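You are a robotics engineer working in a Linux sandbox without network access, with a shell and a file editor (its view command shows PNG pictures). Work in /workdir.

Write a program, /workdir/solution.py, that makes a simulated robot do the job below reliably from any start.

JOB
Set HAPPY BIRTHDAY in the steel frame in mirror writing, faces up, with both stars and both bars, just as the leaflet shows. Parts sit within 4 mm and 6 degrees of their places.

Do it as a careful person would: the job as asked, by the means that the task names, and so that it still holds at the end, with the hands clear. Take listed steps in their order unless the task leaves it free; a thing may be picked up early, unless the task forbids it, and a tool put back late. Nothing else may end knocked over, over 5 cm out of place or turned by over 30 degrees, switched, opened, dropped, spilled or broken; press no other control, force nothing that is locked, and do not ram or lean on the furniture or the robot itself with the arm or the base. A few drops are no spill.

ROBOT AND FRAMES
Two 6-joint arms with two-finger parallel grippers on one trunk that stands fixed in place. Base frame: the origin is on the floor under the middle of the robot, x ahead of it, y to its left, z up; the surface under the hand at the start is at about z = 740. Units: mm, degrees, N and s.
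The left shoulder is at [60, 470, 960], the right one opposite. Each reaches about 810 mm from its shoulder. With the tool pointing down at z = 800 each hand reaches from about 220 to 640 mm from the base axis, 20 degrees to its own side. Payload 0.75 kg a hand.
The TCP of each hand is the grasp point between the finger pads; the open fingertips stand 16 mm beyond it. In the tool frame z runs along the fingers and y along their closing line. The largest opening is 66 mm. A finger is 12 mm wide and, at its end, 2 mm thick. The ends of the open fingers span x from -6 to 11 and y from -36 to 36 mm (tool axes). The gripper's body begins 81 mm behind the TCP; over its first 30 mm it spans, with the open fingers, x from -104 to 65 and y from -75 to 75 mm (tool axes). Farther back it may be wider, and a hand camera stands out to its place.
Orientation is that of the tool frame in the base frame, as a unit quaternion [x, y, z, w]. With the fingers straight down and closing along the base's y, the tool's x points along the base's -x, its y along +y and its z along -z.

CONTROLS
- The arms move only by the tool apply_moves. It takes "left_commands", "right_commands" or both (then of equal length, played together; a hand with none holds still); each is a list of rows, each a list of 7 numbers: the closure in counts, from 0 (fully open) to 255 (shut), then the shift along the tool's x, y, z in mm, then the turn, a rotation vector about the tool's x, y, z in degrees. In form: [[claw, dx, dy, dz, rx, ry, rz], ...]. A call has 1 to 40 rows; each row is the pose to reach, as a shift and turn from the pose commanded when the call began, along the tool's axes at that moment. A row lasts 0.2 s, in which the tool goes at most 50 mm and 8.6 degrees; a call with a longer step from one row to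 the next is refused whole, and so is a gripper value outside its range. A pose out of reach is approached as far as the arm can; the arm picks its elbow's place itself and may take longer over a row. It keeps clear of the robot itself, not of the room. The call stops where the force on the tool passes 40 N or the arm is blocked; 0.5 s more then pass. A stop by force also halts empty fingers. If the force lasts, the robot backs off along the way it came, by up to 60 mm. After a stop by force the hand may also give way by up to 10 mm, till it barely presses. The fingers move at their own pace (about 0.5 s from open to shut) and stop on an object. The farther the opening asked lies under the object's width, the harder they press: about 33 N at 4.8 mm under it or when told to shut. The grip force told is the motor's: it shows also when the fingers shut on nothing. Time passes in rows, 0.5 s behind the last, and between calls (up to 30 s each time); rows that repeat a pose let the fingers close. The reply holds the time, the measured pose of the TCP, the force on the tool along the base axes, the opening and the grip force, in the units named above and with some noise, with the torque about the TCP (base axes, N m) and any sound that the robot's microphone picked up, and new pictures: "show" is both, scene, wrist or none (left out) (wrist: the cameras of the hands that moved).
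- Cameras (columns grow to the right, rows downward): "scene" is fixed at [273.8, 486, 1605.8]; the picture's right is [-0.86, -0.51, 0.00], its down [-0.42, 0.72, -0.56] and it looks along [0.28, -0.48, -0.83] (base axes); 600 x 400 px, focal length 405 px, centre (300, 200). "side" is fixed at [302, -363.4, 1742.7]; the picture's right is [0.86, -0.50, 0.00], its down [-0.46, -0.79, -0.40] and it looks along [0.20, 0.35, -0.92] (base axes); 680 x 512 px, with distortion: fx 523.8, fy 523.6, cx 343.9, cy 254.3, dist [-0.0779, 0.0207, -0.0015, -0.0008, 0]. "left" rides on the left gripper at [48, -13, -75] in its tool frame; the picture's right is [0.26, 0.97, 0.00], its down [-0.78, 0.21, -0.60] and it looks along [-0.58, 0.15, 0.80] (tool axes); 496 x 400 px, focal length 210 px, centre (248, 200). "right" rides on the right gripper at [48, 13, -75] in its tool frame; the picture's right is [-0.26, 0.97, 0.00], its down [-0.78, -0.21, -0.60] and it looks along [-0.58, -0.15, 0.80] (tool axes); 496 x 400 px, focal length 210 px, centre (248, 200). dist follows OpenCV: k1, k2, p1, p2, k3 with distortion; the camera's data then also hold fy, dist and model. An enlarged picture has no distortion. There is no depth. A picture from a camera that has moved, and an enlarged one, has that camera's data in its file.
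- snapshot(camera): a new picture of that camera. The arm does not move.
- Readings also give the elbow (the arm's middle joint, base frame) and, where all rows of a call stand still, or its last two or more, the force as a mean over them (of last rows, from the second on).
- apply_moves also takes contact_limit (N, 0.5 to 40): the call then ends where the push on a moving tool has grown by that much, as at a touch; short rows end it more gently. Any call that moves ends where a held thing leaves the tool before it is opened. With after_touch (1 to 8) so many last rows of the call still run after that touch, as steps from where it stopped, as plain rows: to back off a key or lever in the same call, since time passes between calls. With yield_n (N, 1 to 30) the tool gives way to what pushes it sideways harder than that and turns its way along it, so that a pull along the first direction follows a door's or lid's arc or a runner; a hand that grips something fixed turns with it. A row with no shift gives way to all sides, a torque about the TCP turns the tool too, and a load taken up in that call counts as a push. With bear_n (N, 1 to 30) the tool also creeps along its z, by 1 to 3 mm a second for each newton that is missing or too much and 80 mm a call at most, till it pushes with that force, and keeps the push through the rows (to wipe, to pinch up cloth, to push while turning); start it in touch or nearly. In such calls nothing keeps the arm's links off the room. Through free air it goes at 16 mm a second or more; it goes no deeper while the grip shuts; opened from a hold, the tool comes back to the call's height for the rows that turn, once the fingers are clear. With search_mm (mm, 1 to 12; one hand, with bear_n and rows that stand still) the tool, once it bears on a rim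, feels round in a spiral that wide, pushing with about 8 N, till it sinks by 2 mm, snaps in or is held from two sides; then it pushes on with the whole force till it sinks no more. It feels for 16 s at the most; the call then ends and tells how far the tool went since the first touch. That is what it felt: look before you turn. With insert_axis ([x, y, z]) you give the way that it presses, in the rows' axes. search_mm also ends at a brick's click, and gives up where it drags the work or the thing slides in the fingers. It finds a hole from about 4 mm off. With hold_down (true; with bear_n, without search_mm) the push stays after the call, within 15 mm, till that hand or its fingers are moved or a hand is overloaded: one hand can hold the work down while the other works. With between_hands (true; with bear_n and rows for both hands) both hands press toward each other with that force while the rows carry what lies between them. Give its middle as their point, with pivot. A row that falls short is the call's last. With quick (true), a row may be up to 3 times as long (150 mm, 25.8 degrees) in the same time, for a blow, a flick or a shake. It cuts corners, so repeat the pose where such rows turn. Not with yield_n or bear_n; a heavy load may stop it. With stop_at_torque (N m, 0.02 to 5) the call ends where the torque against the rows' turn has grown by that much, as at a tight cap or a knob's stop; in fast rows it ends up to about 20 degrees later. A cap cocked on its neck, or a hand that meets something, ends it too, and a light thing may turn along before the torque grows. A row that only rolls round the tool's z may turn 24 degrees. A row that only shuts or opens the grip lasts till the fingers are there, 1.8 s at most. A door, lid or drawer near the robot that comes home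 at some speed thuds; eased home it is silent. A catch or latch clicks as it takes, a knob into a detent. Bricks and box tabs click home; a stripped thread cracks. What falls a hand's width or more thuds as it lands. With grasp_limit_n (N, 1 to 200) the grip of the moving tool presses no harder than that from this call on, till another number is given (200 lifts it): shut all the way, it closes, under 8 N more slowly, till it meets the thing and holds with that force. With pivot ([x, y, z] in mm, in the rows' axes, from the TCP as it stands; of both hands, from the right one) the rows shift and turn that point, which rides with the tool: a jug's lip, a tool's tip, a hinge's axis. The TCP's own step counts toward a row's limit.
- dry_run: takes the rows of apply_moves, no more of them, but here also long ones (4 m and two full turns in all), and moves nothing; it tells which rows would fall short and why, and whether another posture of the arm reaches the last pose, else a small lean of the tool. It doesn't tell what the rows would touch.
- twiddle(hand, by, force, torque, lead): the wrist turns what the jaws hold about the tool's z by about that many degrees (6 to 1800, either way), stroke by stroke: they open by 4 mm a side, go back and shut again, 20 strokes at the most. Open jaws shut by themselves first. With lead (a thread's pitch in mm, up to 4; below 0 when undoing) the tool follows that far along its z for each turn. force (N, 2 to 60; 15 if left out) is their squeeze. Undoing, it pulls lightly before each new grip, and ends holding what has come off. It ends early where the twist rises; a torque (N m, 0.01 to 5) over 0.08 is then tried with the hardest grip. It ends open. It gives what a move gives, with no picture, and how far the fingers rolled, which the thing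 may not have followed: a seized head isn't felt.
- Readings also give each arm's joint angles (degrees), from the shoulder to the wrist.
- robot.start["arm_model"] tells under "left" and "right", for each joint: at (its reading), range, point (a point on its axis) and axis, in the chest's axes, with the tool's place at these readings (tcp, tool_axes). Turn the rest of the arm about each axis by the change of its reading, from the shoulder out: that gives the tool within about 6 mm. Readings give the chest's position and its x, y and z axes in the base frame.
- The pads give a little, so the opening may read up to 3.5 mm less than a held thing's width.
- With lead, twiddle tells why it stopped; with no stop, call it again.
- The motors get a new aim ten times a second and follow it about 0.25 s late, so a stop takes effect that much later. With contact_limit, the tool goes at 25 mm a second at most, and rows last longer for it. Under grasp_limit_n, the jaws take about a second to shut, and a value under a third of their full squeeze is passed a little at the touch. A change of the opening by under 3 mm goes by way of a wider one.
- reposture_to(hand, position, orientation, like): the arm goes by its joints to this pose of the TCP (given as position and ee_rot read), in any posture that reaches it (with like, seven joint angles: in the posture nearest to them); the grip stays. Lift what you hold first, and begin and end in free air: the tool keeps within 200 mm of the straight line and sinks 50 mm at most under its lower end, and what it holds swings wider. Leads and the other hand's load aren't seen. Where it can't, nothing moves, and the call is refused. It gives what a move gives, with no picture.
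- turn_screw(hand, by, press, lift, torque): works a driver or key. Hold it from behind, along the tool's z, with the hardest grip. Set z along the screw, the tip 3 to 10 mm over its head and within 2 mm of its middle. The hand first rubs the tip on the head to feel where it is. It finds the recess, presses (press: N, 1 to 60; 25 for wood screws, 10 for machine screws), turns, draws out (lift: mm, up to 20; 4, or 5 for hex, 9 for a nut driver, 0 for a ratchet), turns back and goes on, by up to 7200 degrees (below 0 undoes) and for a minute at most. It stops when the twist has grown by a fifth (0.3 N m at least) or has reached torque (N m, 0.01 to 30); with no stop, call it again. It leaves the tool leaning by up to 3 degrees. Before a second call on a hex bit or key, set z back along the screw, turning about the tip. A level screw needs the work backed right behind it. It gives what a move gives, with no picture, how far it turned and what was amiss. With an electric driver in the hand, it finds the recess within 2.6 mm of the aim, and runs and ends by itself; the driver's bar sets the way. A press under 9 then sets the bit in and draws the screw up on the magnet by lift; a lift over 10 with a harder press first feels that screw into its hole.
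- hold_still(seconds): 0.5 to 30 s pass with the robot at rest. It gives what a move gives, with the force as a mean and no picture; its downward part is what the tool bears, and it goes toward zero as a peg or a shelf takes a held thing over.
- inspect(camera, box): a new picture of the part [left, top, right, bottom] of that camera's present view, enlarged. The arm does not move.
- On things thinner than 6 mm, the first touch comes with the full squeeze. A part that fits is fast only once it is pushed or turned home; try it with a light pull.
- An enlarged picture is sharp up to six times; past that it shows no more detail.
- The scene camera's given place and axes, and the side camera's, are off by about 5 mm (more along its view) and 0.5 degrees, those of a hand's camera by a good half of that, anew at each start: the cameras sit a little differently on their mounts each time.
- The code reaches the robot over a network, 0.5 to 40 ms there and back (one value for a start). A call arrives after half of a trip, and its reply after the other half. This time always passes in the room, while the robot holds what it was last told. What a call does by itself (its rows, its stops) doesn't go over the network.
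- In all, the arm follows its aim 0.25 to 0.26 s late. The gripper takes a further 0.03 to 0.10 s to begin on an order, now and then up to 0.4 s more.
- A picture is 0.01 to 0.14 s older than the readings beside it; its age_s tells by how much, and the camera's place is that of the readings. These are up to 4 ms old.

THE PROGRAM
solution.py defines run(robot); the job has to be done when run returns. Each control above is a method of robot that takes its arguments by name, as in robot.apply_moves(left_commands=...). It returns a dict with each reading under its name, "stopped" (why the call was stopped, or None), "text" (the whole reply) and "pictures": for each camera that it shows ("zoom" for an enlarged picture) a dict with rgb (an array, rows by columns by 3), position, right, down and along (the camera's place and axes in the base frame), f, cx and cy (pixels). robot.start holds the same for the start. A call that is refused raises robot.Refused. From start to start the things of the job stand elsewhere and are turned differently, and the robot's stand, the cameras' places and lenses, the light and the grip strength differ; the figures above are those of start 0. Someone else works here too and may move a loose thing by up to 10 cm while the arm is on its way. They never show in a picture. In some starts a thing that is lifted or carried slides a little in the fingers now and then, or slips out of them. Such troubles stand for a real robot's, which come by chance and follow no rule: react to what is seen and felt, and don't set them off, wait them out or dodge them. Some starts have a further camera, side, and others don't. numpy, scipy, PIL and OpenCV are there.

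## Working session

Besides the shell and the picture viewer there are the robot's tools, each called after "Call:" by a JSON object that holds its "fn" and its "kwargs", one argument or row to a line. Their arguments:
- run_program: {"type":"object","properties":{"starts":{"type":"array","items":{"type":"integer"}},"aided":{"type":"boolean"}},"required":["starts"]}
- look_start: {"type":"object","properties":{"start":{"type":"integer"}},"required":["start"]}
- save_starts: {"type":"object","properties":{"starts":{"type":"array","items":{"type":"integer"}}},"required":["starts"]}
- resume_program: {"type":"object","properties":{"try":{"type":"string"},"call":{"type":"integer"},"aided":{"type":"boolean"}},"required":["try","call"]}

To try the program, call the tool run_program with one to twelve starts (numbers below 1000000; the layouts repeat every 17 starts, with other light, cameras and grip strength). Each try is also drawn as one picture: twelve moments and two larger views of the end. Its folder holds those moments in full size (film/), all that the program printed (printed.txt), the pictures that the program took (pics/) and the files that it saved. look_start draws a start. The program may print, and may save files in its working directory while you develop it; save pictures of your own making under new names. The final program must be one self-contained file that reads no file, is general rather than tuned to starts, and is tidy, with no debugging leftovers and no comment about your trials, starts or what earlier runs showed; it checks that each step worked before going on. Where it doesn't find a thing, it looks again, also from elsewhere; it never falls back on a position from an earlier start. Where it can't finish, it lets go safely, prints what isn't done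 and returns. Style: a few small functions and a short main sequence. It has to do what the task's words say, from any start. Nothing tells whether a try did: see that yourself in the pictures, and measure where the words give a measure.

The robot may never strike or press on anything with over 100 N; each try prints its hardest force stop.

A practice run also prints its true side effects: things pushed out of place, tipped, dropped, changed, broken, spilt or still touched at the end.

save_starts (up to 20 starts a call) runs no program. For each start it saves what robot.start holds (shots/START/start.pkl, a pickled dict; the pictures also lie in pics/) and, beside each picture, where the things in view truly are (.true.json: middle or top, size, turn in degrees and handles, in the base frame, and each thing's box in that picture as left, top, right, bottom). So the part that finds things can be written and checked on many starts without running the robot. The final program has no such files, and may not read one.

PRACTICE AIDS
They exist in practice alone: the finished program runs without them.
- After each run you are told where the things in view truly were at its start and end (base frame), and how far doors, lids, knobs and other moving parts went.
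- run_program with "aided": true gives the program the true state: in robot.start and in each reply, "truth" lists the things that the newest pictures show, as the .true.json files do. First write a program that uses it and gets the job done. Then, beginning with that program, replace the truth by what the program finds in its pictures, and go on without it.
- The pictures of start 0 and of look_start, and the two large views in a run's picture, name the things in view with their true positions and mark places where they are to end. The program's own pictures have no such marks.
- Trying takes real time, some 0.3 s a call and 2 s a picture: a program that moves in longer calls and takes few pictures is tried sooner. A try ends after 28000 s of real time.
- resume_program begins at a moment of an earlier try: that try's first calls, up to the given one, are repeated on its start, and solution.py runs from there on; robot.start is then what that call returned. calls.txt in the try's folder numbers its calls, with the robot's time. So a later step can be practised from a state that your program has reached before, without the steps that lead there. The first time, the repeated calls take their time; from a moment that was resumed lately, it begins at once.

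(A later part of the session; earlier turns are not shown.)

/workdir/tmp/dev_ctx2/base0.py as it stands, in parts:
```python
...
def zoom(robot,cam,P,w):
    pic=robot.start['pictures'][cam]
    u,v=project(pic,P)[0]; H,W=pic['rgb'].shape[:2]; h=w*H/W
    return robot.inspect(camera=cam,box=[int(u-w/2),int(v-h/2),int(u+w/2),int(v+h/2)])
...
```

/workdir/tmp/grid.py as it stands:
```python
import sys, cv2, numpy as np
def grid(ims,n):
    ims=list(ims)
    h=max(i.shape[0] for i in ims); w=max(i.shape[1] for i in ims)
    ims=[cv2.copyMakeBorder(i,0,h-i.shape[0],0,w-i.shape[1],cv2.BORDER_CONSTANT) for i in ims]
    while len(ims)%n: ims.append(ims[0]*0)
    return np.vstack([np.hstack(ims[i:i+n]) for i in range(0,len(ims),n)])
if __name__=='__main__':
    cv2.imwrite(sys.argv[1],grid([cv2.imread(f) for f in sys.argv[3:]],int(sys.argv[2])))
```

```bash
cd /workdir; cat dev/p5.py
```

```text
# ---------------------------------------------------------------- handling

Slot = namedtuple("Slot", "kind x y toward last")
BITE = 8.0  # how far the fingertips reach down a block


def line(kinds, y, toward):
    """The places of parts that are packed, one after the other, against the wall that lies toward."""
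    ends = np.cumsum([SIZES[kind][0] for kind in kinds])
    return [Slot(kind, toward * (INNER_X - end + SIZES[kind][0] / 2), y, toward, end == ends[-1])
            for kind, end in zip(kinds, ends)]


def forme():
    """All places in the frame, in the order in which they are filled."""
    slots, edge_y = [], INNER_Y
    for kinds, toward in (("*YPPAH*", -1), (["brown"], 1), ("BIRTHDAY", 1), (["blue"], 1)):
        depth = SIZES[kinds[0]][1]
        slots += line(kinds, edge_y - depth / 2, toward)
        edge_y -= depth
    return slots


class Load:
    """A part in a hand. It is steered by its own pose in the axes of the holder that it is over."""

    def __init__(self, bench, hand, part, held):
        self.bench, self.hand, self.kind, self.holder = bench, hand, part.kind, part.holder
        self.held, self.width, self.hang = held, hand.width, inverse(held)[2, 3]
        hand.load = self

    @property
    def place(self):
        return self.hand.place @ self.held

    @property
    def local(self):
        return inverse(self.holder.place) @ self.place

    def tips(self, local):
        return self.holder.place @ local @ inverse(self.held)

    def lose(self):
        self.hand.load = None
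        log("LOST", self.kind, brief(self.place), "t", self.hand.clock)  # DEV
        raise Trouble(f"the {self.kind} slipped out")

    def hover(self, holder, local):
        """Carry the part to 29 mm over a pose, and see on the way how it sits in the fingers."""
        self.holder = holder
        self.bench.visit(self.hand, holder, shift(z=40) @ local @ inverse(self.held))
        view = self.hand.view(carry(self.place, (0, 0, BODY)), 60) if self.kind in WIDTHS else self.hand.view()
        place = measure(view, self.kind, self.place, (2, 1, 1.5, 0.7, 1.5, 1.5))
        if place is None:
            raise Trouble(f"the {self.kind} does not sit well in the fingers")
        self.held = inverse(self.hand.place) @ place
        self.tell("hover")  # DEV
        self.hand.settle(self.tips(shift(z=29) @ local), 2.0, 4.0)

    def steer(self, local, sideways=2.0, height=2.0):
        self.hand.go(self.tips(local), pace=10)
        self.hand.settle(self.tips(local), sideways, height)
        self.tell("steered")  # DEV

    def slide(self, local):
        self.hand.go(self.tips(local), pace=4, free=False)
        self.tell("slid")  # DEV

    def enter(self, course):
        """Slide along course(lead), aiming ever farther beyond what guides the part, until it gets down."""
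        for lead in (5, 9, 13):
            for local in course(lead):
                self.slide(local)
            if self.local[2, 3] < local[2, 3] + 4:
                return
        raise Trouble(f"the {self.kind} does not go in")

    def release(self):
        """Let go and draw the fingers up. Returns the part as it should now stand."""
        hand, local = self.hand, self.local
        hand.load = None
        hand.grip(self.width + (24 if self.kind == "blue" else 9))
        hand.go(shift(z=30) @ hand.place, pace=10)
        part = Part(self.kind, self.holder, self.holder.place @ upright(*local[:2, 3], 0, yaw_of(local)))
        self.bench.parts.append(part)
        return part

    def tell(self, what):  # DEV
        log("  ", what, self.kind, brief(self.local), truly(self.hand, brief(self.local)), "F", self.hand.force, "w", self.hand.width)  # DEV


def within_reach(hand, place, grip):
    """The grip on a thing, leaning forward no more than the arm needs to reach it from above."""
    for lean in range(0, 32, 2):
        grasp = place @ grip(lean)
        if all(hand.reaches(shift(z=z) @ grasp, -40 - 0.6 * lean) for z in (0, 35)):
            return grip(lean)
    raise Trouble("a part lies out of reach")


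def grip_on(slot, hand, lean=0.0):
    """The pose of the fingertips in the axes of a part. On a block they keep clear of its neighbour."""
    if slot.kind == "blue":
        return shift(z=KNOB_TOP - 13) @ pointing(90, -10 - lean)
    along, bite = (-hand.sign * 18, 7) if slot.kind == "brown" else (-slot.toward * 3, BITE)
    return shift(along, 0, SIZES[slot.kind][2] - bite) @ pointing(90 + 90 * hand.sign, 15, hand.sign * lean)


def pick(bench, hand, part, slot):
    def grip():
        return within_reach(hand, part.place, lambda lean: grip_on(slot, hand, lean))

    hand.opening, hand.bias = SIZES[part.kind][1] + 17, hand.biases.get(part.holder, hand.bias)
    bench.visit(hand, part.holder, part.local @ shift(z=35) @ grip())
    seen = bench.recheck(hand.view(), part)
    bench.parts.remove(part)
    if not seen:
        raise Trouble(f"the {part.kind} is not where it was")
    grasp = part.place @ grip()
    log("grasp", part.kind, brief(grasp), hand.joints_for(grasp))  # DEV
    hand.go(grasp, pace=15)
    hand.settle(grasp, 1.5, 1.2)
    nominal = grip() if part.kind == "blue" else grip_on(slot, hand)
    off = (inverse(part.place) @ hand.place - nominal)[:3, 3] * ((0, 1, 1) if part.kind == "blue" else (1, 0, 1))
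    hand.grip(0, grasp_limit_n=200)
    log("gripped", part.kind, hand.width, off, "t", hand.clock)  # DEV
    if hand.width < 8:
        raise Trouble(f"the fingers missed the {part.kind}")
    return Load(bench, hand, part, inverse(shift(*off) @ nominal))


def room_for(bench, slot):
    """The x and y at which a part would just touch its neighbours, as they stand now."""
    ends, edges = [INNER_X], [INNER_Y]
    for part in bench.set_parts:
        half = abs(part.local[:2, :2]) @ SIZES[part.kind][:2] / 2
        if part.slot.y == slot.y:
            ends.append(slot.toward * part.local[0, 3] - half[0])
        else:
            edges.append(part.local[1, 3] - half[1])
    width, depth, _ = SIZES[slot.kind]
    return slot.toward * (min(ends) - width / 2), min(edges) - depth / 2


def lay_block(bench, load, slot):
    """Lower a block clear of its neighbours and close up. The fingers stay above the wall or the bar."""
    x, y = np.subtract(room_for(bench, slot), (4.5 * slot.toward, 4.5))
    load.hover(bench.frame, shift(x, y))
    height = max(WALL_HEIGHT + 3.5 - inverse(load.held)[2, 3], 1.0)
    if slot.last:
        load.steer(shift(x, y, WALL_HEIGHT + 1.5))
        load.enter(lambda lead: [shift(slot.x + lead * slot.toward, y, z) for z in (WALL_HEIGHT + 1, height)])
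    else:
        load.steer(shift(x, y, height + 1), 2.5, 3)
    load.steer(shift(slot.x - 0.8 * slot.toward, slot.y - 1.2, height), 1.5, 1.2)
    if load.local[2, 3] > height + 4:
        raise Trouble(f"the {slot.kind} does not go in")


def lay_bar(bench, load, slot):
    """Dip one end of a bar into the frame, slide it up to the wall and lower the other end.

    The brown bar keeps room for a finger behind it. The blue one is slid up to the row first.
    """
    x, y = slot.x - 6 * slot.toward, room_for(bench, slot)[1] - (18 if slot.kind == "brown" else 4)
    level, dip = shift(z=WALL_HEIGHT + 1.5), shift(z=10) @ turn("y", 5 * slot.toward)

    def course(lead):
        end, back = slot.x + lead * slot.toward, y if slot.kind == "brown" else slot.y + 2 * lead
        return [shift(x, back) @ level, shift(x, back) @ dip, shift(end, back) @ dip, shift(end, back, -1)]

    load.hover(bench.frame, shift(x, y))
    load.steer(shift(x, y) @ level)
    load.enter(course)
    load.slide(shift(slot.x, y if slot.kind == "brown" else slot.y))


def push_home(bench, hand, bar):
    """Push a bar, and the row behind it, against the far wall with the shut fingers."""
    frame, fingers = bench.frame.place, pointing(90 + 90 * hand.sign, 15)
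    half = SIZES[bar.kind][1] / 2
    start = frame @ shift(0, bar.local[1, 3] - half - 12, 6) @ fingers
    hand.opening = 1
    hand.go(shift(z=30) @ start)
    hand.settle(shift(z=30) @ start, 2.5, 4)
    hand.go(start, pace=12)
    hand.go(frame @ shift(0, bar.slot.y - half + 4, 6) @ fingers, pace=4, free=False)
    log("pushed", brief(inverse(frame) @ hand.place))  # DEV
    hand.go(start, shift(z=30) @ start, pace=12)


def pinch_frame(bench, hand):
    frame = bench.frame

    def grip(lean):
        return shift(0, -INNER_Y - WALL / 2, 3) @ pointing(0, 20, -lean)

    for hand.opening, height in ((WIDEST, 90), (42, 35)):
        bench.visit(hand, frame, shift(z=height) @ within_reach(hand, frame.place, grip))
    grasp = frame.place @ within_reach(hand, frame.place, grip)
    hand.go(grasp, pace=15)
    hand.settle(grasp, 2, 1.5)
    hand.grip(0, grasp_limit_n=200)
    log("pinch", hand.width)  # DEV


def pull_frame(bench, hand, goal):
    """Draw the pinched frame some way towards a place. Lifting its wall a little eases that."""
    start, yaw, lift = hand.place[:3, 3], yaw_of(bench.frame.place), 6.0
    aim = here = start[:2]
    for _ in range(15):
        if here[0] < goal[0] + 6 or start[0] - here[0] > 160 or hand.width < 8:
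            break
        ahead = np.array([max(here[0] - 90, goal[0] - 30), goal[1]]) - here
        lead = aim - here + ahead * min(25, here[0] - goal[0]) / np.linalg.norm(ahead)
        aim = here + lead * min(1, 80 / np.linalg.norm(lead))
        place = upright(*aim, start[2] + lift, -90 + (yaw + 90) * np.exp((here[0] - start[0]) / 80))
        if not hand.go(place @ within_reach(hand, place, lambda lean: pointing(0, 20, -lean)), pace=8, free=False):
            aim = hand.place[:2, 3]
        here, lift = hand.place[:2, 3], np.clip(lift + start[2] + 2 - hand.place[2, 3], 0, 12)
        log("drag", aim, brief(hand.place), lift, hand.width, hand.force)  # DEV
    for _ in range(2):
        hand.go(shift(z=start[2] - hand.place[2, 3]) @ hand.place, free=False)
    hand.grip(42)
    bench.frame.place = upright(*hand.place[:2, 3], FRAME_FLOOR, yaw_of(hand.place) + 180) @ shift(0, INNER_Y + WALL / 2)
    for each in bench.hands.values():
        each.biases.pop(bench.frame, None)


def fetch_frame(bench):
    """Draw the frame out from between the cases, to where both arms reach all of it."""
    hand, frame = bench.hands["right"], bench.frame
    left, right = (placed(case.rim, case.place)[:, 1] for case in bench.cases.values())
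    lane = np.clip(-15, right.max() + 115, left.min() - 115)
    for _ in range(6):
        if frame.place[0, 3] < 345:
            bench.review(hand)
            log("frame at", brief(frame.place), lane)  # DEV
            if frame.place[0, 3] < 350:
                bench.review(bench.hands["left"])
                return
        pinch_frame(bench, hand)
        pull_frame(bench, hand, (260, lane))
    raise Trouble("the frame could not be drawn near")


# ---------------------------------------------------------------- the job

def fill(bench, slot):
    part = next((part for part in bench.parts if part.kind == slot.kind and not part.slot), None)
    if part is None:
        raise Trouble(f"no {slot.kind} was found")
    hand = bench.hands["left" if part.place[1, 3] > bench.frame.place[1, 3] else "right"]
    load = pick(bench, hand, part, slot)
    (lay_block if slot.kind in WIDTHS else lay_bar)(bench, load, slot)
    part = load.release()
    part.slot = slot
    if slot.kind == "brown":
        push_home(bench, hand, part)
    if slot.kind not in WIDTHS:
        for each in bench.set_parts:
            each.local[1, 3] = each.slot.y
    if bench.review(hand):
        raise Trouble("a part is not seen")


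def job(bench):
    views = [View(picture) for name, picture in bench.robot.start["pictures"].items() if name not in SIDES]
    for holder in (bench.frame, *bench.cases.values()):
        bench.locate(holder, views)
    for hand in bench.hands.values():
        bench.take_stock(hand)
    fetch_frame(bench)
    for slot in forme():
        fill(bench, slot)


def run(robot):
    bench = Bench(robot)
    try:
        job(bench)
    except Trouble as trouble:
        print("Not done:", trouble)
        log("TROUBLE", trouble)  # DEV
        for side, hand in bench.hands.items(): show("end", hand.view())  # DEV
        return  # DEV
    for hand in bench.hands.values():
        hand.park()
```

```bash
cd /workdir; ls runs | tail -20; ls runs/012_start0 | tail -30; cat tmp/l.sh; grep -n "blue" runs/012_start0/log.txt | tail -30
```

```text
006_start16
007_start16
008_start16
009_start16
009_start3
010_start0
010_start16
010_start4
010_start7
011_start0
011_start1
011_start16
011_start2
011_start4
011_start7
012_start0
012_start3
012_start4
012_start5
012_start7
v113_review.jpg
v114_frame.jpg
v115_frame.jpg
v116_star.jpg
v117_star.jpg
v118_star.jpg
v119_H.jpg
v120_star.jpg
v121_brown.jpg
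v122_B.jpg
v123_Y.jpg
v124_review.jpg
v125_B.jpg
v126_review.jpg
v127_review.jpg
v128_blue.jpg
v129_frame.jpg
v130_blue.jpg
v131_star.jpg
v132_star.jpg
v133_star.jpg
v134_brown.jpg
v135_Y.jpg
v136_blue.jpg
v137_blue.jpg
v138_blue.jpg
v139_review.jpg
v140_blue.jpg
v141_blue.jpg
v142_review.jpg
#!/bin/bash
# l.sh run start [from-pattern] [n]
f=/workdir/runs/$1_start$2/log.txt
grep -v -e ' miss ' -e '\[ v[0-9]' -e ' read ' -e 'settled' -e ' align ' -e ' measure ' $f | sed 's/  */ /g; s/\[ /[/g' | cut -c1-${W:-190}
22:  bar blue [28.89 74.28  0.    0.    0.   -0.16] 0.41 0.77
23:   [ v001_blue ]
42:  bar blue [ 0.05 94.27  0.    0.    0.    0.06] 0.88 0.98
43:   [ v003_blue ]
919:  measure blue [0.07 0.03 0.   0.   0.   0.06] 0.97 
920:   [ v128_blue ]
921:grasp blue [ 661.64 -343.43  769.   -180.     16.   -176.43] [ 12.4   56.15 -37.09   1.54  57.65   9.22]
927:gripped blue 13.0 [ 0.   -0.81 -1.12] t 556.1
931:  measure blue [ 1.14 -0.9  -0.48  0.15  0.47 -0.05] 0.96 
932:   [ v130_blue ]
933:   hover blue [-10.24 -38.32  47.64   0.59   1.     1.31] TRUE r d [-22.  -17.   -0.5] 0.0 0 F [-2.8 -8.2 -1.2] w 13.0
940:   steered blue [ -4.93 -42.17  15.54   0.28  -0.1    0.19] TRUE r h [ -2.  -13.   -0.5] 0.0 0 F [0.5 0.1 2.7] w 13.0
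941:   slid blue [ -7.53 -34.35  14.69  -0.43   0.17   0.48] TRUE r h [ -2.  -11.   -0.5] 0.0 1 F [ -6.7 -10.1   4.2] w 13.0
942:   slid blue [ -8.65 -33.18   8.01  -0.48   4.92   0.56] TRUE r h [ -2.  -11.   -0.5] 0.0 0 F [ 0.2  8.4 -1.3] w 13.1
943:   slid blue [ -0.4  -32.3    8.44  -0.28   5.61   0.69] TRUE r h [ -2.  -11.   -0.5] 1.0 0 F [ 1.9 11.9 -5.2] w 13.0
944:   slid blue [ -0.13 -33.5    1.19  -0.32   0.57   0.89] TRUE r h [ -2.  -11.   -0.5] 0.0 0 F [-5.4 -5.9  3.4] w 13.0
945:   slid blue [  0.15 -34.17   1.31  -0.08   0.28  -0.09] TRUE r h [ -2.  -11.   -0.5] 0.0 0 F [-2.3 -7.6  2.2] w 13.0
974:  measure blue [0. 0. 0. 0. 0. 0.] 0.0 
975:   [ v136_blue ]
976:  measure blue [0. 0. 0. 0. 0. 0.] 0.0 
977:   [ v137_blue ]
978:  measure blue [0. 0. 0. 0. 0. 0.] 0.0 
979:   [ v138_blue ]
985:  measure blue [ 0.03 -1.59 -0.    0.    0.   -0.43] 0.61 
986:   [ v140_blue ]
987:  measure blue [-1.21 -0.28  0.    0.    0.   -0.32] 0.78 
988:   [ v141_blue ]
990:REVIEW *(0.1 -0.6 0) Y(0.1 0.0 -0) P(0.2 0.2 -0) P(0.1 0.2 0) A(-0.1 0.4 0) H(0.1 0.4 0) *(0.5 0.3 0) brown(0.6 0.2 -0) B(0.4 -0.3 1) I(-0.0 -0.2 0) R(-0.1 -0.1 -0) T(-0.6 -0.1 0) H(-0.7 -0.3 -0) D(-0.7 -0.1 -0) A(-0.7 -0.2 -0) Y(-0.7 -1.0 -0) blue(-0.8 -8.2 -0) unseen [] t 585.2
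```

```bash
cd /workdir; python3 tmp/grid.py tmp/g1.png 2 runs/012_start0/v139_review.jpg runs/012_start0/v140_blue.jpg runs/012_start0/v141_blue.jpg runs/012_start0/v142_review.jpg; ls runs/012_start0/ | grep -v '^v'; ls runs/012_start0/film; sed -n 944,992p runs/012_start0/log.txt | cut -c1-200
```

```text
calls.txt
film
film.png
log.txt
moves.pkl
pics
printed.txt
solution.py
00_0s.png
01_30s.png
02_60s.png
03_85s.png
04_113s.png
05_149s.png
06_198s.png
07_248s.png
08_307s.png
09_383s.png
10_499s.png
11_590s.png
   slid blue [ -0.13 -33.5    1.19  -0.32   0.57   0.89] TRUE r h [ -2.  -11.   -0.5] 0.0 0 F [-5.4 -5.9  3.4] w 13.0
   slid blue [  0.15 -34.17   1.31  -0.08   0.28  -0.09] TRUE r h [ -2.  -11.   -0.5] 0.0 0 F [-2.3 -7.6  2.2] w 13.0
     right miss [-0.9  -1.6  -4.9  -0.32  0.35 -0.16] dq [-0.05  0.41  0.25  0.22 -0.24  0.04] way [ 1. -1. -1.  1.  1. -1.] t 577.9
     right miss [-0.52  1.59  1.6   0.29 -0.1   0.4 ] dq [ 0.1  -0.09 -0.14  0.19  0.01 -0.42] way [-1. -1.  1.  1. -1.  1.] t 582.4
  align right frame [-10.71  -5.53  -2.43  -0.19  -3.9   -0.25] 1.0
  measure * [ 0.  0.  0.  0.  0. -0.] 0.0 0.0
   [ v131_star ]
  measure * [ 1.67 -0.92 -0.    0.    0.    0.8 ] 0.24 0.0
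   [ v132_star ]
  measure * [-0.26  0.16  0.    0.    0.   -0.69] 0.19 0.0
   [ v133_star ]
  measure Y [-0.92  0.    0.    0.    0.    0.18] 1.0 0.93
  measure P [-0.97  0.15 -0.    0.    0.    0.19] 1.0 0.96
  measure P [-1.04  0.23 -0.    0.    0.    0.32] 1.0 0.97
  measure A [-1.02  0.36  0.    0.    0.    0.29] 1.0 0.96
  measure H [-0.52  0.36  0.    0.    0.    0.37] 1.0 0.96
  measure * [-0.37  0.31  0.    0.    0.    0.2 ] 1.0 0.98
  measure brown [-0.32  0.23  0.    0.    0.    0.07] 1.0 
   [ v134_brown ]
  measure B [-0.11 -0.29  0.    0.    0.    0.76] 0.88 0.82
  measure I [-0.57 -0.16 -0.    0.    0.    0.44] 1.0 0.94
  measure R [-0.67 -0.15 -0.    0.    0.    0.55] 1.0 0.95
  measure T [-0.85 -0.11  0.    0.    0.    0.32] 1.0 0.97
  measure H [-0.98 -0.27  0.    0.    0.    0.36] 1.0 0.94
  measure D [-0.91 -0.13  0.    0.    0.    0.54] 1.0 0.94
  measure A [-0.91 -0.25  0.    0.    0.    0.23] 0.99 0.88
  measure Y [-0.31 -0.21  0.    0.    0.   -1.39] 1.0 0.0
  measure Y [ 0.56 -0.11  0.    0.    0.   -1.53] 0.3 0.27
   [ v135_Y ]
  measure Y [-0.62 -0.39  0.    0.    0.    1.52] 1.0 0.0
  measure blue [0. 0. 0. 0. 0. 0.] 0.0 
   [ v136_blue ]
  measure blue [0. 0. 0. 0. 0. 0.] 0.0 
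   [ v137_blue ]
  measure blue [0. 0. 0. 0. 0. 0.] 0.0 
   [ v138_blue ]
   [ v139_review ]
     right miss [-0.45 -0.12  1.43 -0.1  -0.06 -0.01] dq [ 0.08 -0.16 -0.03 -0.18  0.21  0.21] way [ 1.  1. -1. -1.  1.  1.] t 585.2
  align right frame [-8.17 -6.72 -3.56 -0.2  -4.58 -0.72] 1.0
  measure * [-0.01 -0.59 -0.    0.    0.   -0.04] 1.0 0.99
  measure Y [-0.02 -1.    0.    0.    0.   -0.34] 0.97 0.86
  measure blue [ 0.03 -1.59 -0.    0.    0.   -0.43] 0.61 
   [ v140_blue ]
  measure blue [-1.21 -0.28  0.    0.    0.   -0.32] 0.78 
   [ v141_blue ]
   [ v142_review ]
REVIEW *(0.1 -0.6 0) Y(0.1 0.0 -0) P(0.2 0.2 -0) P(0.1 0.2 0) A(-0.1 0.4 0) H(0.1 0.4 0) *(0.5 0.3 0) brown(0.6 0.2 -0) B(0.4 -0.3 1) I(-0.0 -0.2 0) R(-0.1 -0.1 -0) T(-0.6 -0.1 0) H(-0.7 -0.3 -0) D(-0
     left miss [ 3.32 -1.32  5.49 -0.48 -1.07  0.17] dq [ 0.03 -0.61 -0.31 -0.41 -0.19  0.14] way [-1. -1. -1.  1. -1. -1.] t 587.1
     right miss [ 0.85  2.24  0.1   1.03 -0.02 -0.38] dq [-0.21  0.1   0.05  1.21 -0.28 -0.55] way [-1. -1. -1. -1.  1. -1.] t 590.3
```

View /workdir/tmp/g1.png

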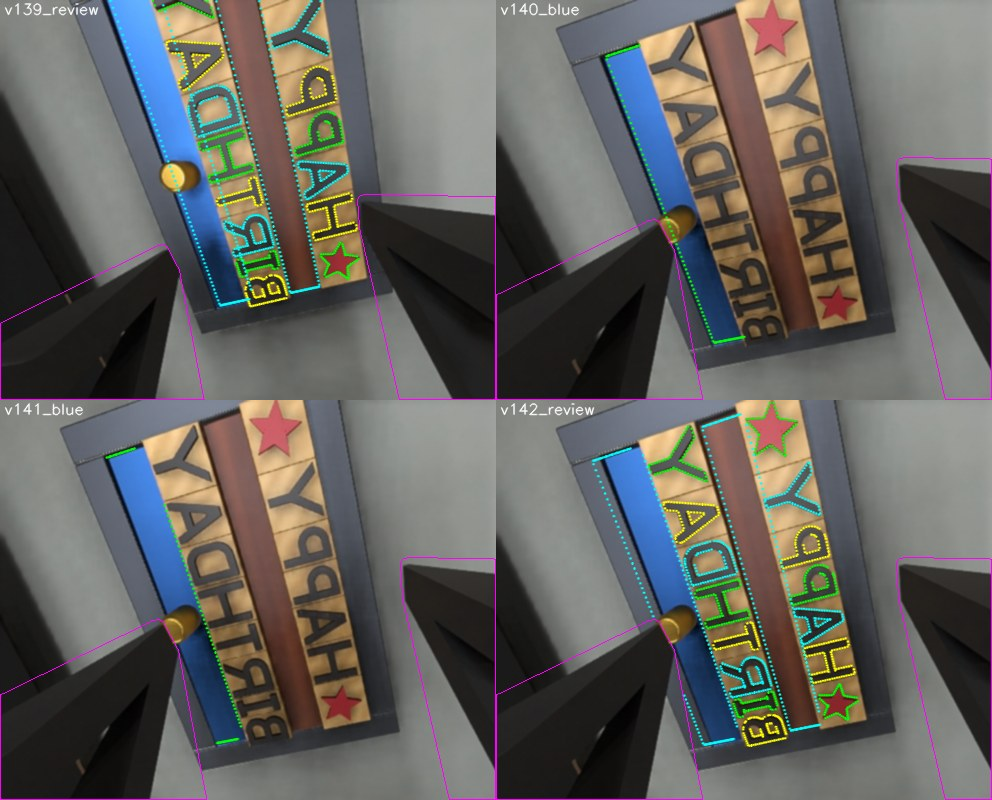

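```bash
cd /workdir; grep -n -e "align left" -e locate -e refound -e "\[ v" -e tips runs/012_start3/log.txt | cut -c1-150 | head -70; python3 tmp/grid.py tmp/g1.png 3 runs/012_start3/v02[89]*left*.jpg runs/012_start3/v03[0-3]*left*.jpg
```

```text
1:locate frame [515.   -38.33 750.     0.     0.   -86.  ] 0.81
2:locate left case [571.67 218.33 748.     0.     0.   -90.  ] 0.91
3:locate right case [ 545.   -308.33  748.      0.      0.   -102.  ] 0.88
6:tips left [ 2.14 -1.64 17.51 -0.13 -0.1   0.12] 0.95
7:  align left left case [-3.26  8.01  3.91 -1.92 -1.57  1.61] 1.0
8:refound left case [566.72 223.23 748.     0.     0.   -91.61]
14:  align left left case [-0.36 -0.29  3.95 -2.23 -1.48 -0.32] 1.0
18:  align left left case [ 6.68 -2.49 16.33 -3.1  -3.54 -1.05] 1.0
23:   [ v001_blue ]
25:   [ v002_brown ]
27:tips right [ 0.18 -1.39 21.81  0.13 -0.11 -0.15] 0.97
29:refound right case [ 553.57 -312.4   748.      0.      0.    -98.48]
43:   [ v003_blue ]
46:refound frame [514.51 -38.76 750.     0.     0.   -85.47]
63:refound frame [331.83 -16.1  750.     0.     0.   -93.29]
68:  align left frame [ -0.74 -11.04   5.82  -1.83   0.15   2.09] 0.97
81:   [ v004_frame ]
98:   [ v005_star ]
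100:   [ v006_star ]
102:   [ v007_star ]
103:   [ v008_review ]
107:   [ v009_review ]
119:   [ v010_frame ]
135:   [ v011_star ]
137:   [ v012_star ]
139:   [ v013_star ]
141:   [ v014_review ]
145:   [ v015_review ]
160:   [ v016_frame ]
176:   [ v017_star ]
178:   [ v018_star ]
180:   [ v019_star ]
183:   [ v020_review ]
187:   [ v021_review ]
199:   [ v022_frame ]
215:   [ v023_star ]
217:   [ v024_star ]
219:   [ v025_star ]
223:   [ v026_review ]
227:   [ v027_review ]
231:  align left left case [-0.66  1.03 11.75 -2.18 -4.31 -0.26] 0.67
232:   [ v028_left  ]
233:  align left left case [-4.62 -5.26 17.86 -2.12 -7.82 -0.21] 0.56
234:   [ v029_left  ]
237:locate left case [561.67 221.67 748.     0.     0.   -93.  ] 0.9
239:  align left left case [-3.57 -5.31  3.3  -2.44 -1.33 -1.87] 0.66
240:   [ v030_left  ]
243:locate left case [561.67 221.67 748.     0.     0.   -93.  ] 0.9
245:  align left left case [-3.74 -8.45  3.27 -2.44 -1.36 -1.84] 0.66
246:   [ v031_left  ]
249:locate left case [561.67 221.67 748.     0.     0.   -93.  ] 0.9
251:  align left left case [-3.92 -8.03  3.41 -2.46 -1.35 -1.85] 0.66
252:   [ v032_left  ]
255:locate left case [561.67 221.67 748.     0.     0.   -93.  ] 0.9
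257:  align left left case [-4.68 -6.75 19.13 -2.9  -6.16 -1.64] 0.52
258:   [ v033_left  ]
261:locate left case [561.67 221.67 748.     0.     0.   -93.  ] 0.9
263:  align left left case [-3.79 -8.38  3.42 -2.49 -1.33 -1.85] 0.67
264:   [ v034_left  ]
267:locate left case [561.67 221.67 748.     0.     0.   -93.  ] 0.9
269:   [ v035_end ]
270:   [ v036_end ]
```

View /workdir/tmp/g1.png

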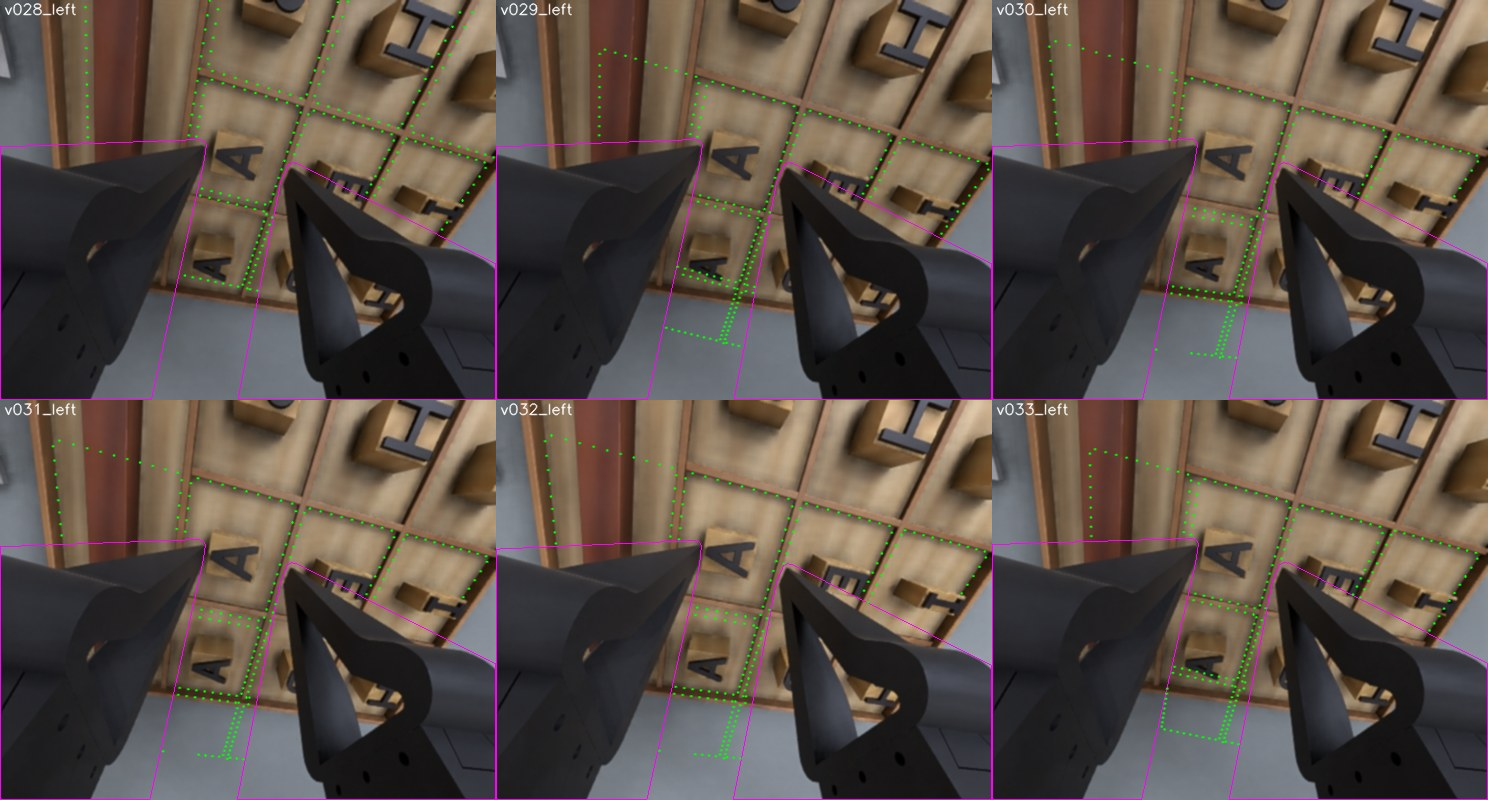

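```bash
cd /workdir; sed -n 1,45p runs/012_start3/log.txt | cut -c1-200; ls runs/012_start3/pics | head -30; cat dev/vt.py; head -20 runs/012_start3/calls.txt
```

```text
locate frame [515.   -38.33 750.     0.     0.   -86.  ] 0.81
locate left case [571.67 218.33 748.     0.     0.   -90.  ] 0.91
locate right case [ 545.   -308.33  748.      0.      0.   -102.  ] 0.88
     right miss [-0.7   1.6   0.18  0.85 -0.09  0.07] dq [-0.16 -0.13  0.32  1.08 -0.25 -0.92] way [-1. -1.  1.  1. -1.  1.] t 7.4
     left miss [ -1.37   4.74 -11.47   1.77   0.45  -0.24] dq [-0.1   0.86  0.49  1.57 -0.38 -0.37] way [-1.  1. -1. -1. -1. -1.] t 12.0
tips left [ 2.14 -1.64 17.51 -0.13 -0.1   0.12] 0.95
  align left left case [-3.26  8.01  3.91 -1.92 -1.57  1.61] 1.0
refound left case [566.72 223.23 748.     0.     0.   -91.61]
  read D [-69.58 -31.25   0.     0.     0.     0.  ] 1.26
  read I [  0.42 -92.92   0.     0.     0.     0.  ] 1.24
  read H [-69.58 -92.92   0.     0.     0.     0.  ] 1.22
  read N [ 69.58 -92.08   0.     0.     0.     0.  ] 1.16
     left miss [-0.18  1.74 -3.1   0.55  0.3   0.07] dq [ 0.02  0.3  -0.04  0.45  0.16 -0.22] way [ 1.  1. -1.  1.  1. -1.] t 15.7
  align left left case [-0.36 -0.29  3.95 -2.23 -1.48 -0.32] 1.0
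  read E [  0.42 -31.25   0.     0.     0.     0.  ] 1.23
  read H [ 69.58 -31.25   0.     0.     0.     0.  ] 1.22
     left miss [-15.32   4.61 -36.25   1.88   6.03  -0.84] dq [ 0.    2.56  1.82 -0.22  2.09  0.19] way [ 1.  1. -1. -1.  1. -1.] t 19.1
  align left left case [ 6.68 -2.49 16.33 -3.1  -3.54 -1.05] 1.0
  read A [ 2.08 39.58  0.    0.    0.    0.  ] 1.23
  read B [75.42 39.58  0.    0.    0.    0.  ] 1.16
  read A [-70.42  39.58   0.     0.     0.     0.  ] 1.16
  bar blue [28.44 74.08  0.    0.    0.   -0.14] 0.37 0.77
   [ v001_blue ]
  bar brown [-0.12 94.3   0.    0.    0.   -0.21] 0.64 1.0
   [ v002_brown ]
     right miss [-2.61  1.25 -2.97  0.22  0.77  0.02] dq [ 0.07  0.29  0.21  0.46  0.23 -0.11] way [ 1.  1. -1.  1. -1.  1.] t 22.6
tips right [ 0.18 -1.39 21.81  0.13 -0.11 -0.15] 0.97
  align right right case [-4.51 -1.08  6.48  0.27 -1.8  -0.52] 0.99
refound right case [ 553.57 -312.4   748.      0.      0.    -98.48]
  read * [-69.58 -92.92   0.     0.     0.     0.  ] 1.26
  read * [  0.42 -92.92   0.     0.     0.     0.  ] 1.24
     right miss [ 0.14 -1.16 -1.94  0.04  0.52 -0.67] dq [-0.17  0.29 -0.1   0.08  0.14  0.55] way [-1.  1. -1. -1.  1. -1.] t 25.9
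  align right right case [ 0.85  1.49  5.2   0.28 -1.78 -0.09] 1.0
  read T [-69.58 -30.42   0.     0.     0.     0.  ] 1.24
  read Y [  0.42 -30.42   0.     0.     0.     0.  ] 1.22
  read Y [ 69.58 -30.42   0.     0.     0.     0.  ] 1.2
     right miss [ 0.05 -0.55 -1.12 -0.15  0.23  0.18] dq [-0.02  0.3  -0.38 -0.13  0.37 -0.07] way [-1.  1. -1. -1.  1.  1.] t 29.4
  align right right case [-0.28  4.04  5.53  0.52 -2.09 -0.19] 1.0
  read P [-69.58  30.42   0.     0.     0.     0.  ] 1.21
  read R [69.58 31.25  0.    0.    0.    0.  ] 1.2
  read P [-0.42 30.42  0.    0.    0.    0.  ] 1.14
  bar blue [ 0.36 94.42  0.    0.    0.    0.09] 0.75 0.99
   [ v003_blue ]
     right miss [-0.48  1.8   2.21 -0.48 -0.72  0.11] dq [ 0.46 -0.17 -0.26 -0.99 -0.    0.66] way [ 1.  1. -1. -1.  1.  1.] t 34.2
  align right frame [-1.4   3.14  8.62  1.15 -2.06 -0.72] 0.98
000_left.json
000_left.png
000_right.json
000_right.png
000_scene.json
000_scene.png
000_side.json
000_side.png
003_left.json
003_left.png
004_zoom.json
004_zoom.png
006_left.json
006_left.png
007_zoom.json
007_zoom.png
008_left.json
008_left.png
010_zoom.json
010_zoom.png
011_right.json
011_right.png
012_zoom.json
012_zoom.png
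013_right.json
013_right.png
015_zoom.json
015_zoom.png
016_right.json
016_right.png
import sys, pickle, time; sys.path.insert(0,'/workdir/dev'); sys.path.insert(0,'/workdir/tmp')
from grid import grid
import numpy as np, cv2
np.set_printoptions(precision=2,suppress=True,linewidth=200)
log=print
for f in ('p1','p2','p3'): exec(open(f'/workdir/dev/{f}.py').read())
def overlay(view,outline,solids=(),im=None,col=(0,255,0)):
    if im is None:
        im=np.clip(np.exp(view.log)-25,0,255).astype(np.uint8)
        cv2.drawContours(im,cv2.findContours(view.covered,cv2.RETR_LIST,cv2.CHAIN_APPROX_NONE)[0],-1,(255,0,255),1)
    _,px,n,_=silhouette(view,outline,solids)
    for u in px: cv2.circle(im,(int(u[0]*16),int(u[1]*16)),11,col,-1,cv2.LINE_AA,4)
    return im
def save(f,im): cv2.imwrite(f,np.ascontiguousarray(im[...,::-1]))
import json
def load(path):
    d=json.load(open(path.replace('.png','.json'))); d['rgb']=cv2.imread(path)[...,::-1]; return d
1 7.4 s apply_moves
2 12.0 s apply_moves
3 12.7 s inspect
4 15.7 s apply_moves
5 15.9 s inspect
6 19.1 s apply_moves
7 19.4 s inspect
8 22.6 s apply_moves
9 23.2 s inspect
10 25.9 s apply_moves
11 26.2 s inspect
12 29.4 s apply_moves
13 29.6 s inspect
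14 34.2 s apply_moves
15 36.3 s apply_moves
16 38.0 s apply_moves
17 39.2 s apply_moves
18 41.0 s apply_moves
19 42.5 s apply_moves
20 44.2 s apply_moves
```

```bash
cd /workdir; ls runs/012_start0/pics | tail -6; python3 -c "
import cv2,glob,numpy as np
f=sorted(glob.glob('runs/012_start0/pics/*zoom.png'))[-1]
a=cv2.imread(f)[20:380,80:230]; b=cv2.imread('runs/012_start0/v140_blue.jpg')[20:380,80:230]
cv2.imwrite('tmp/g1.png',cv2.resize(np.hstack([a,b]),None,fx=2.5,fy=2.5,interpolation=cv2.INTER_CUBIC))"
```

```text
421_zoom.json
421_zoom.png
422_right.json
422_right.png
424_zoom.json
424_zoom.png
```

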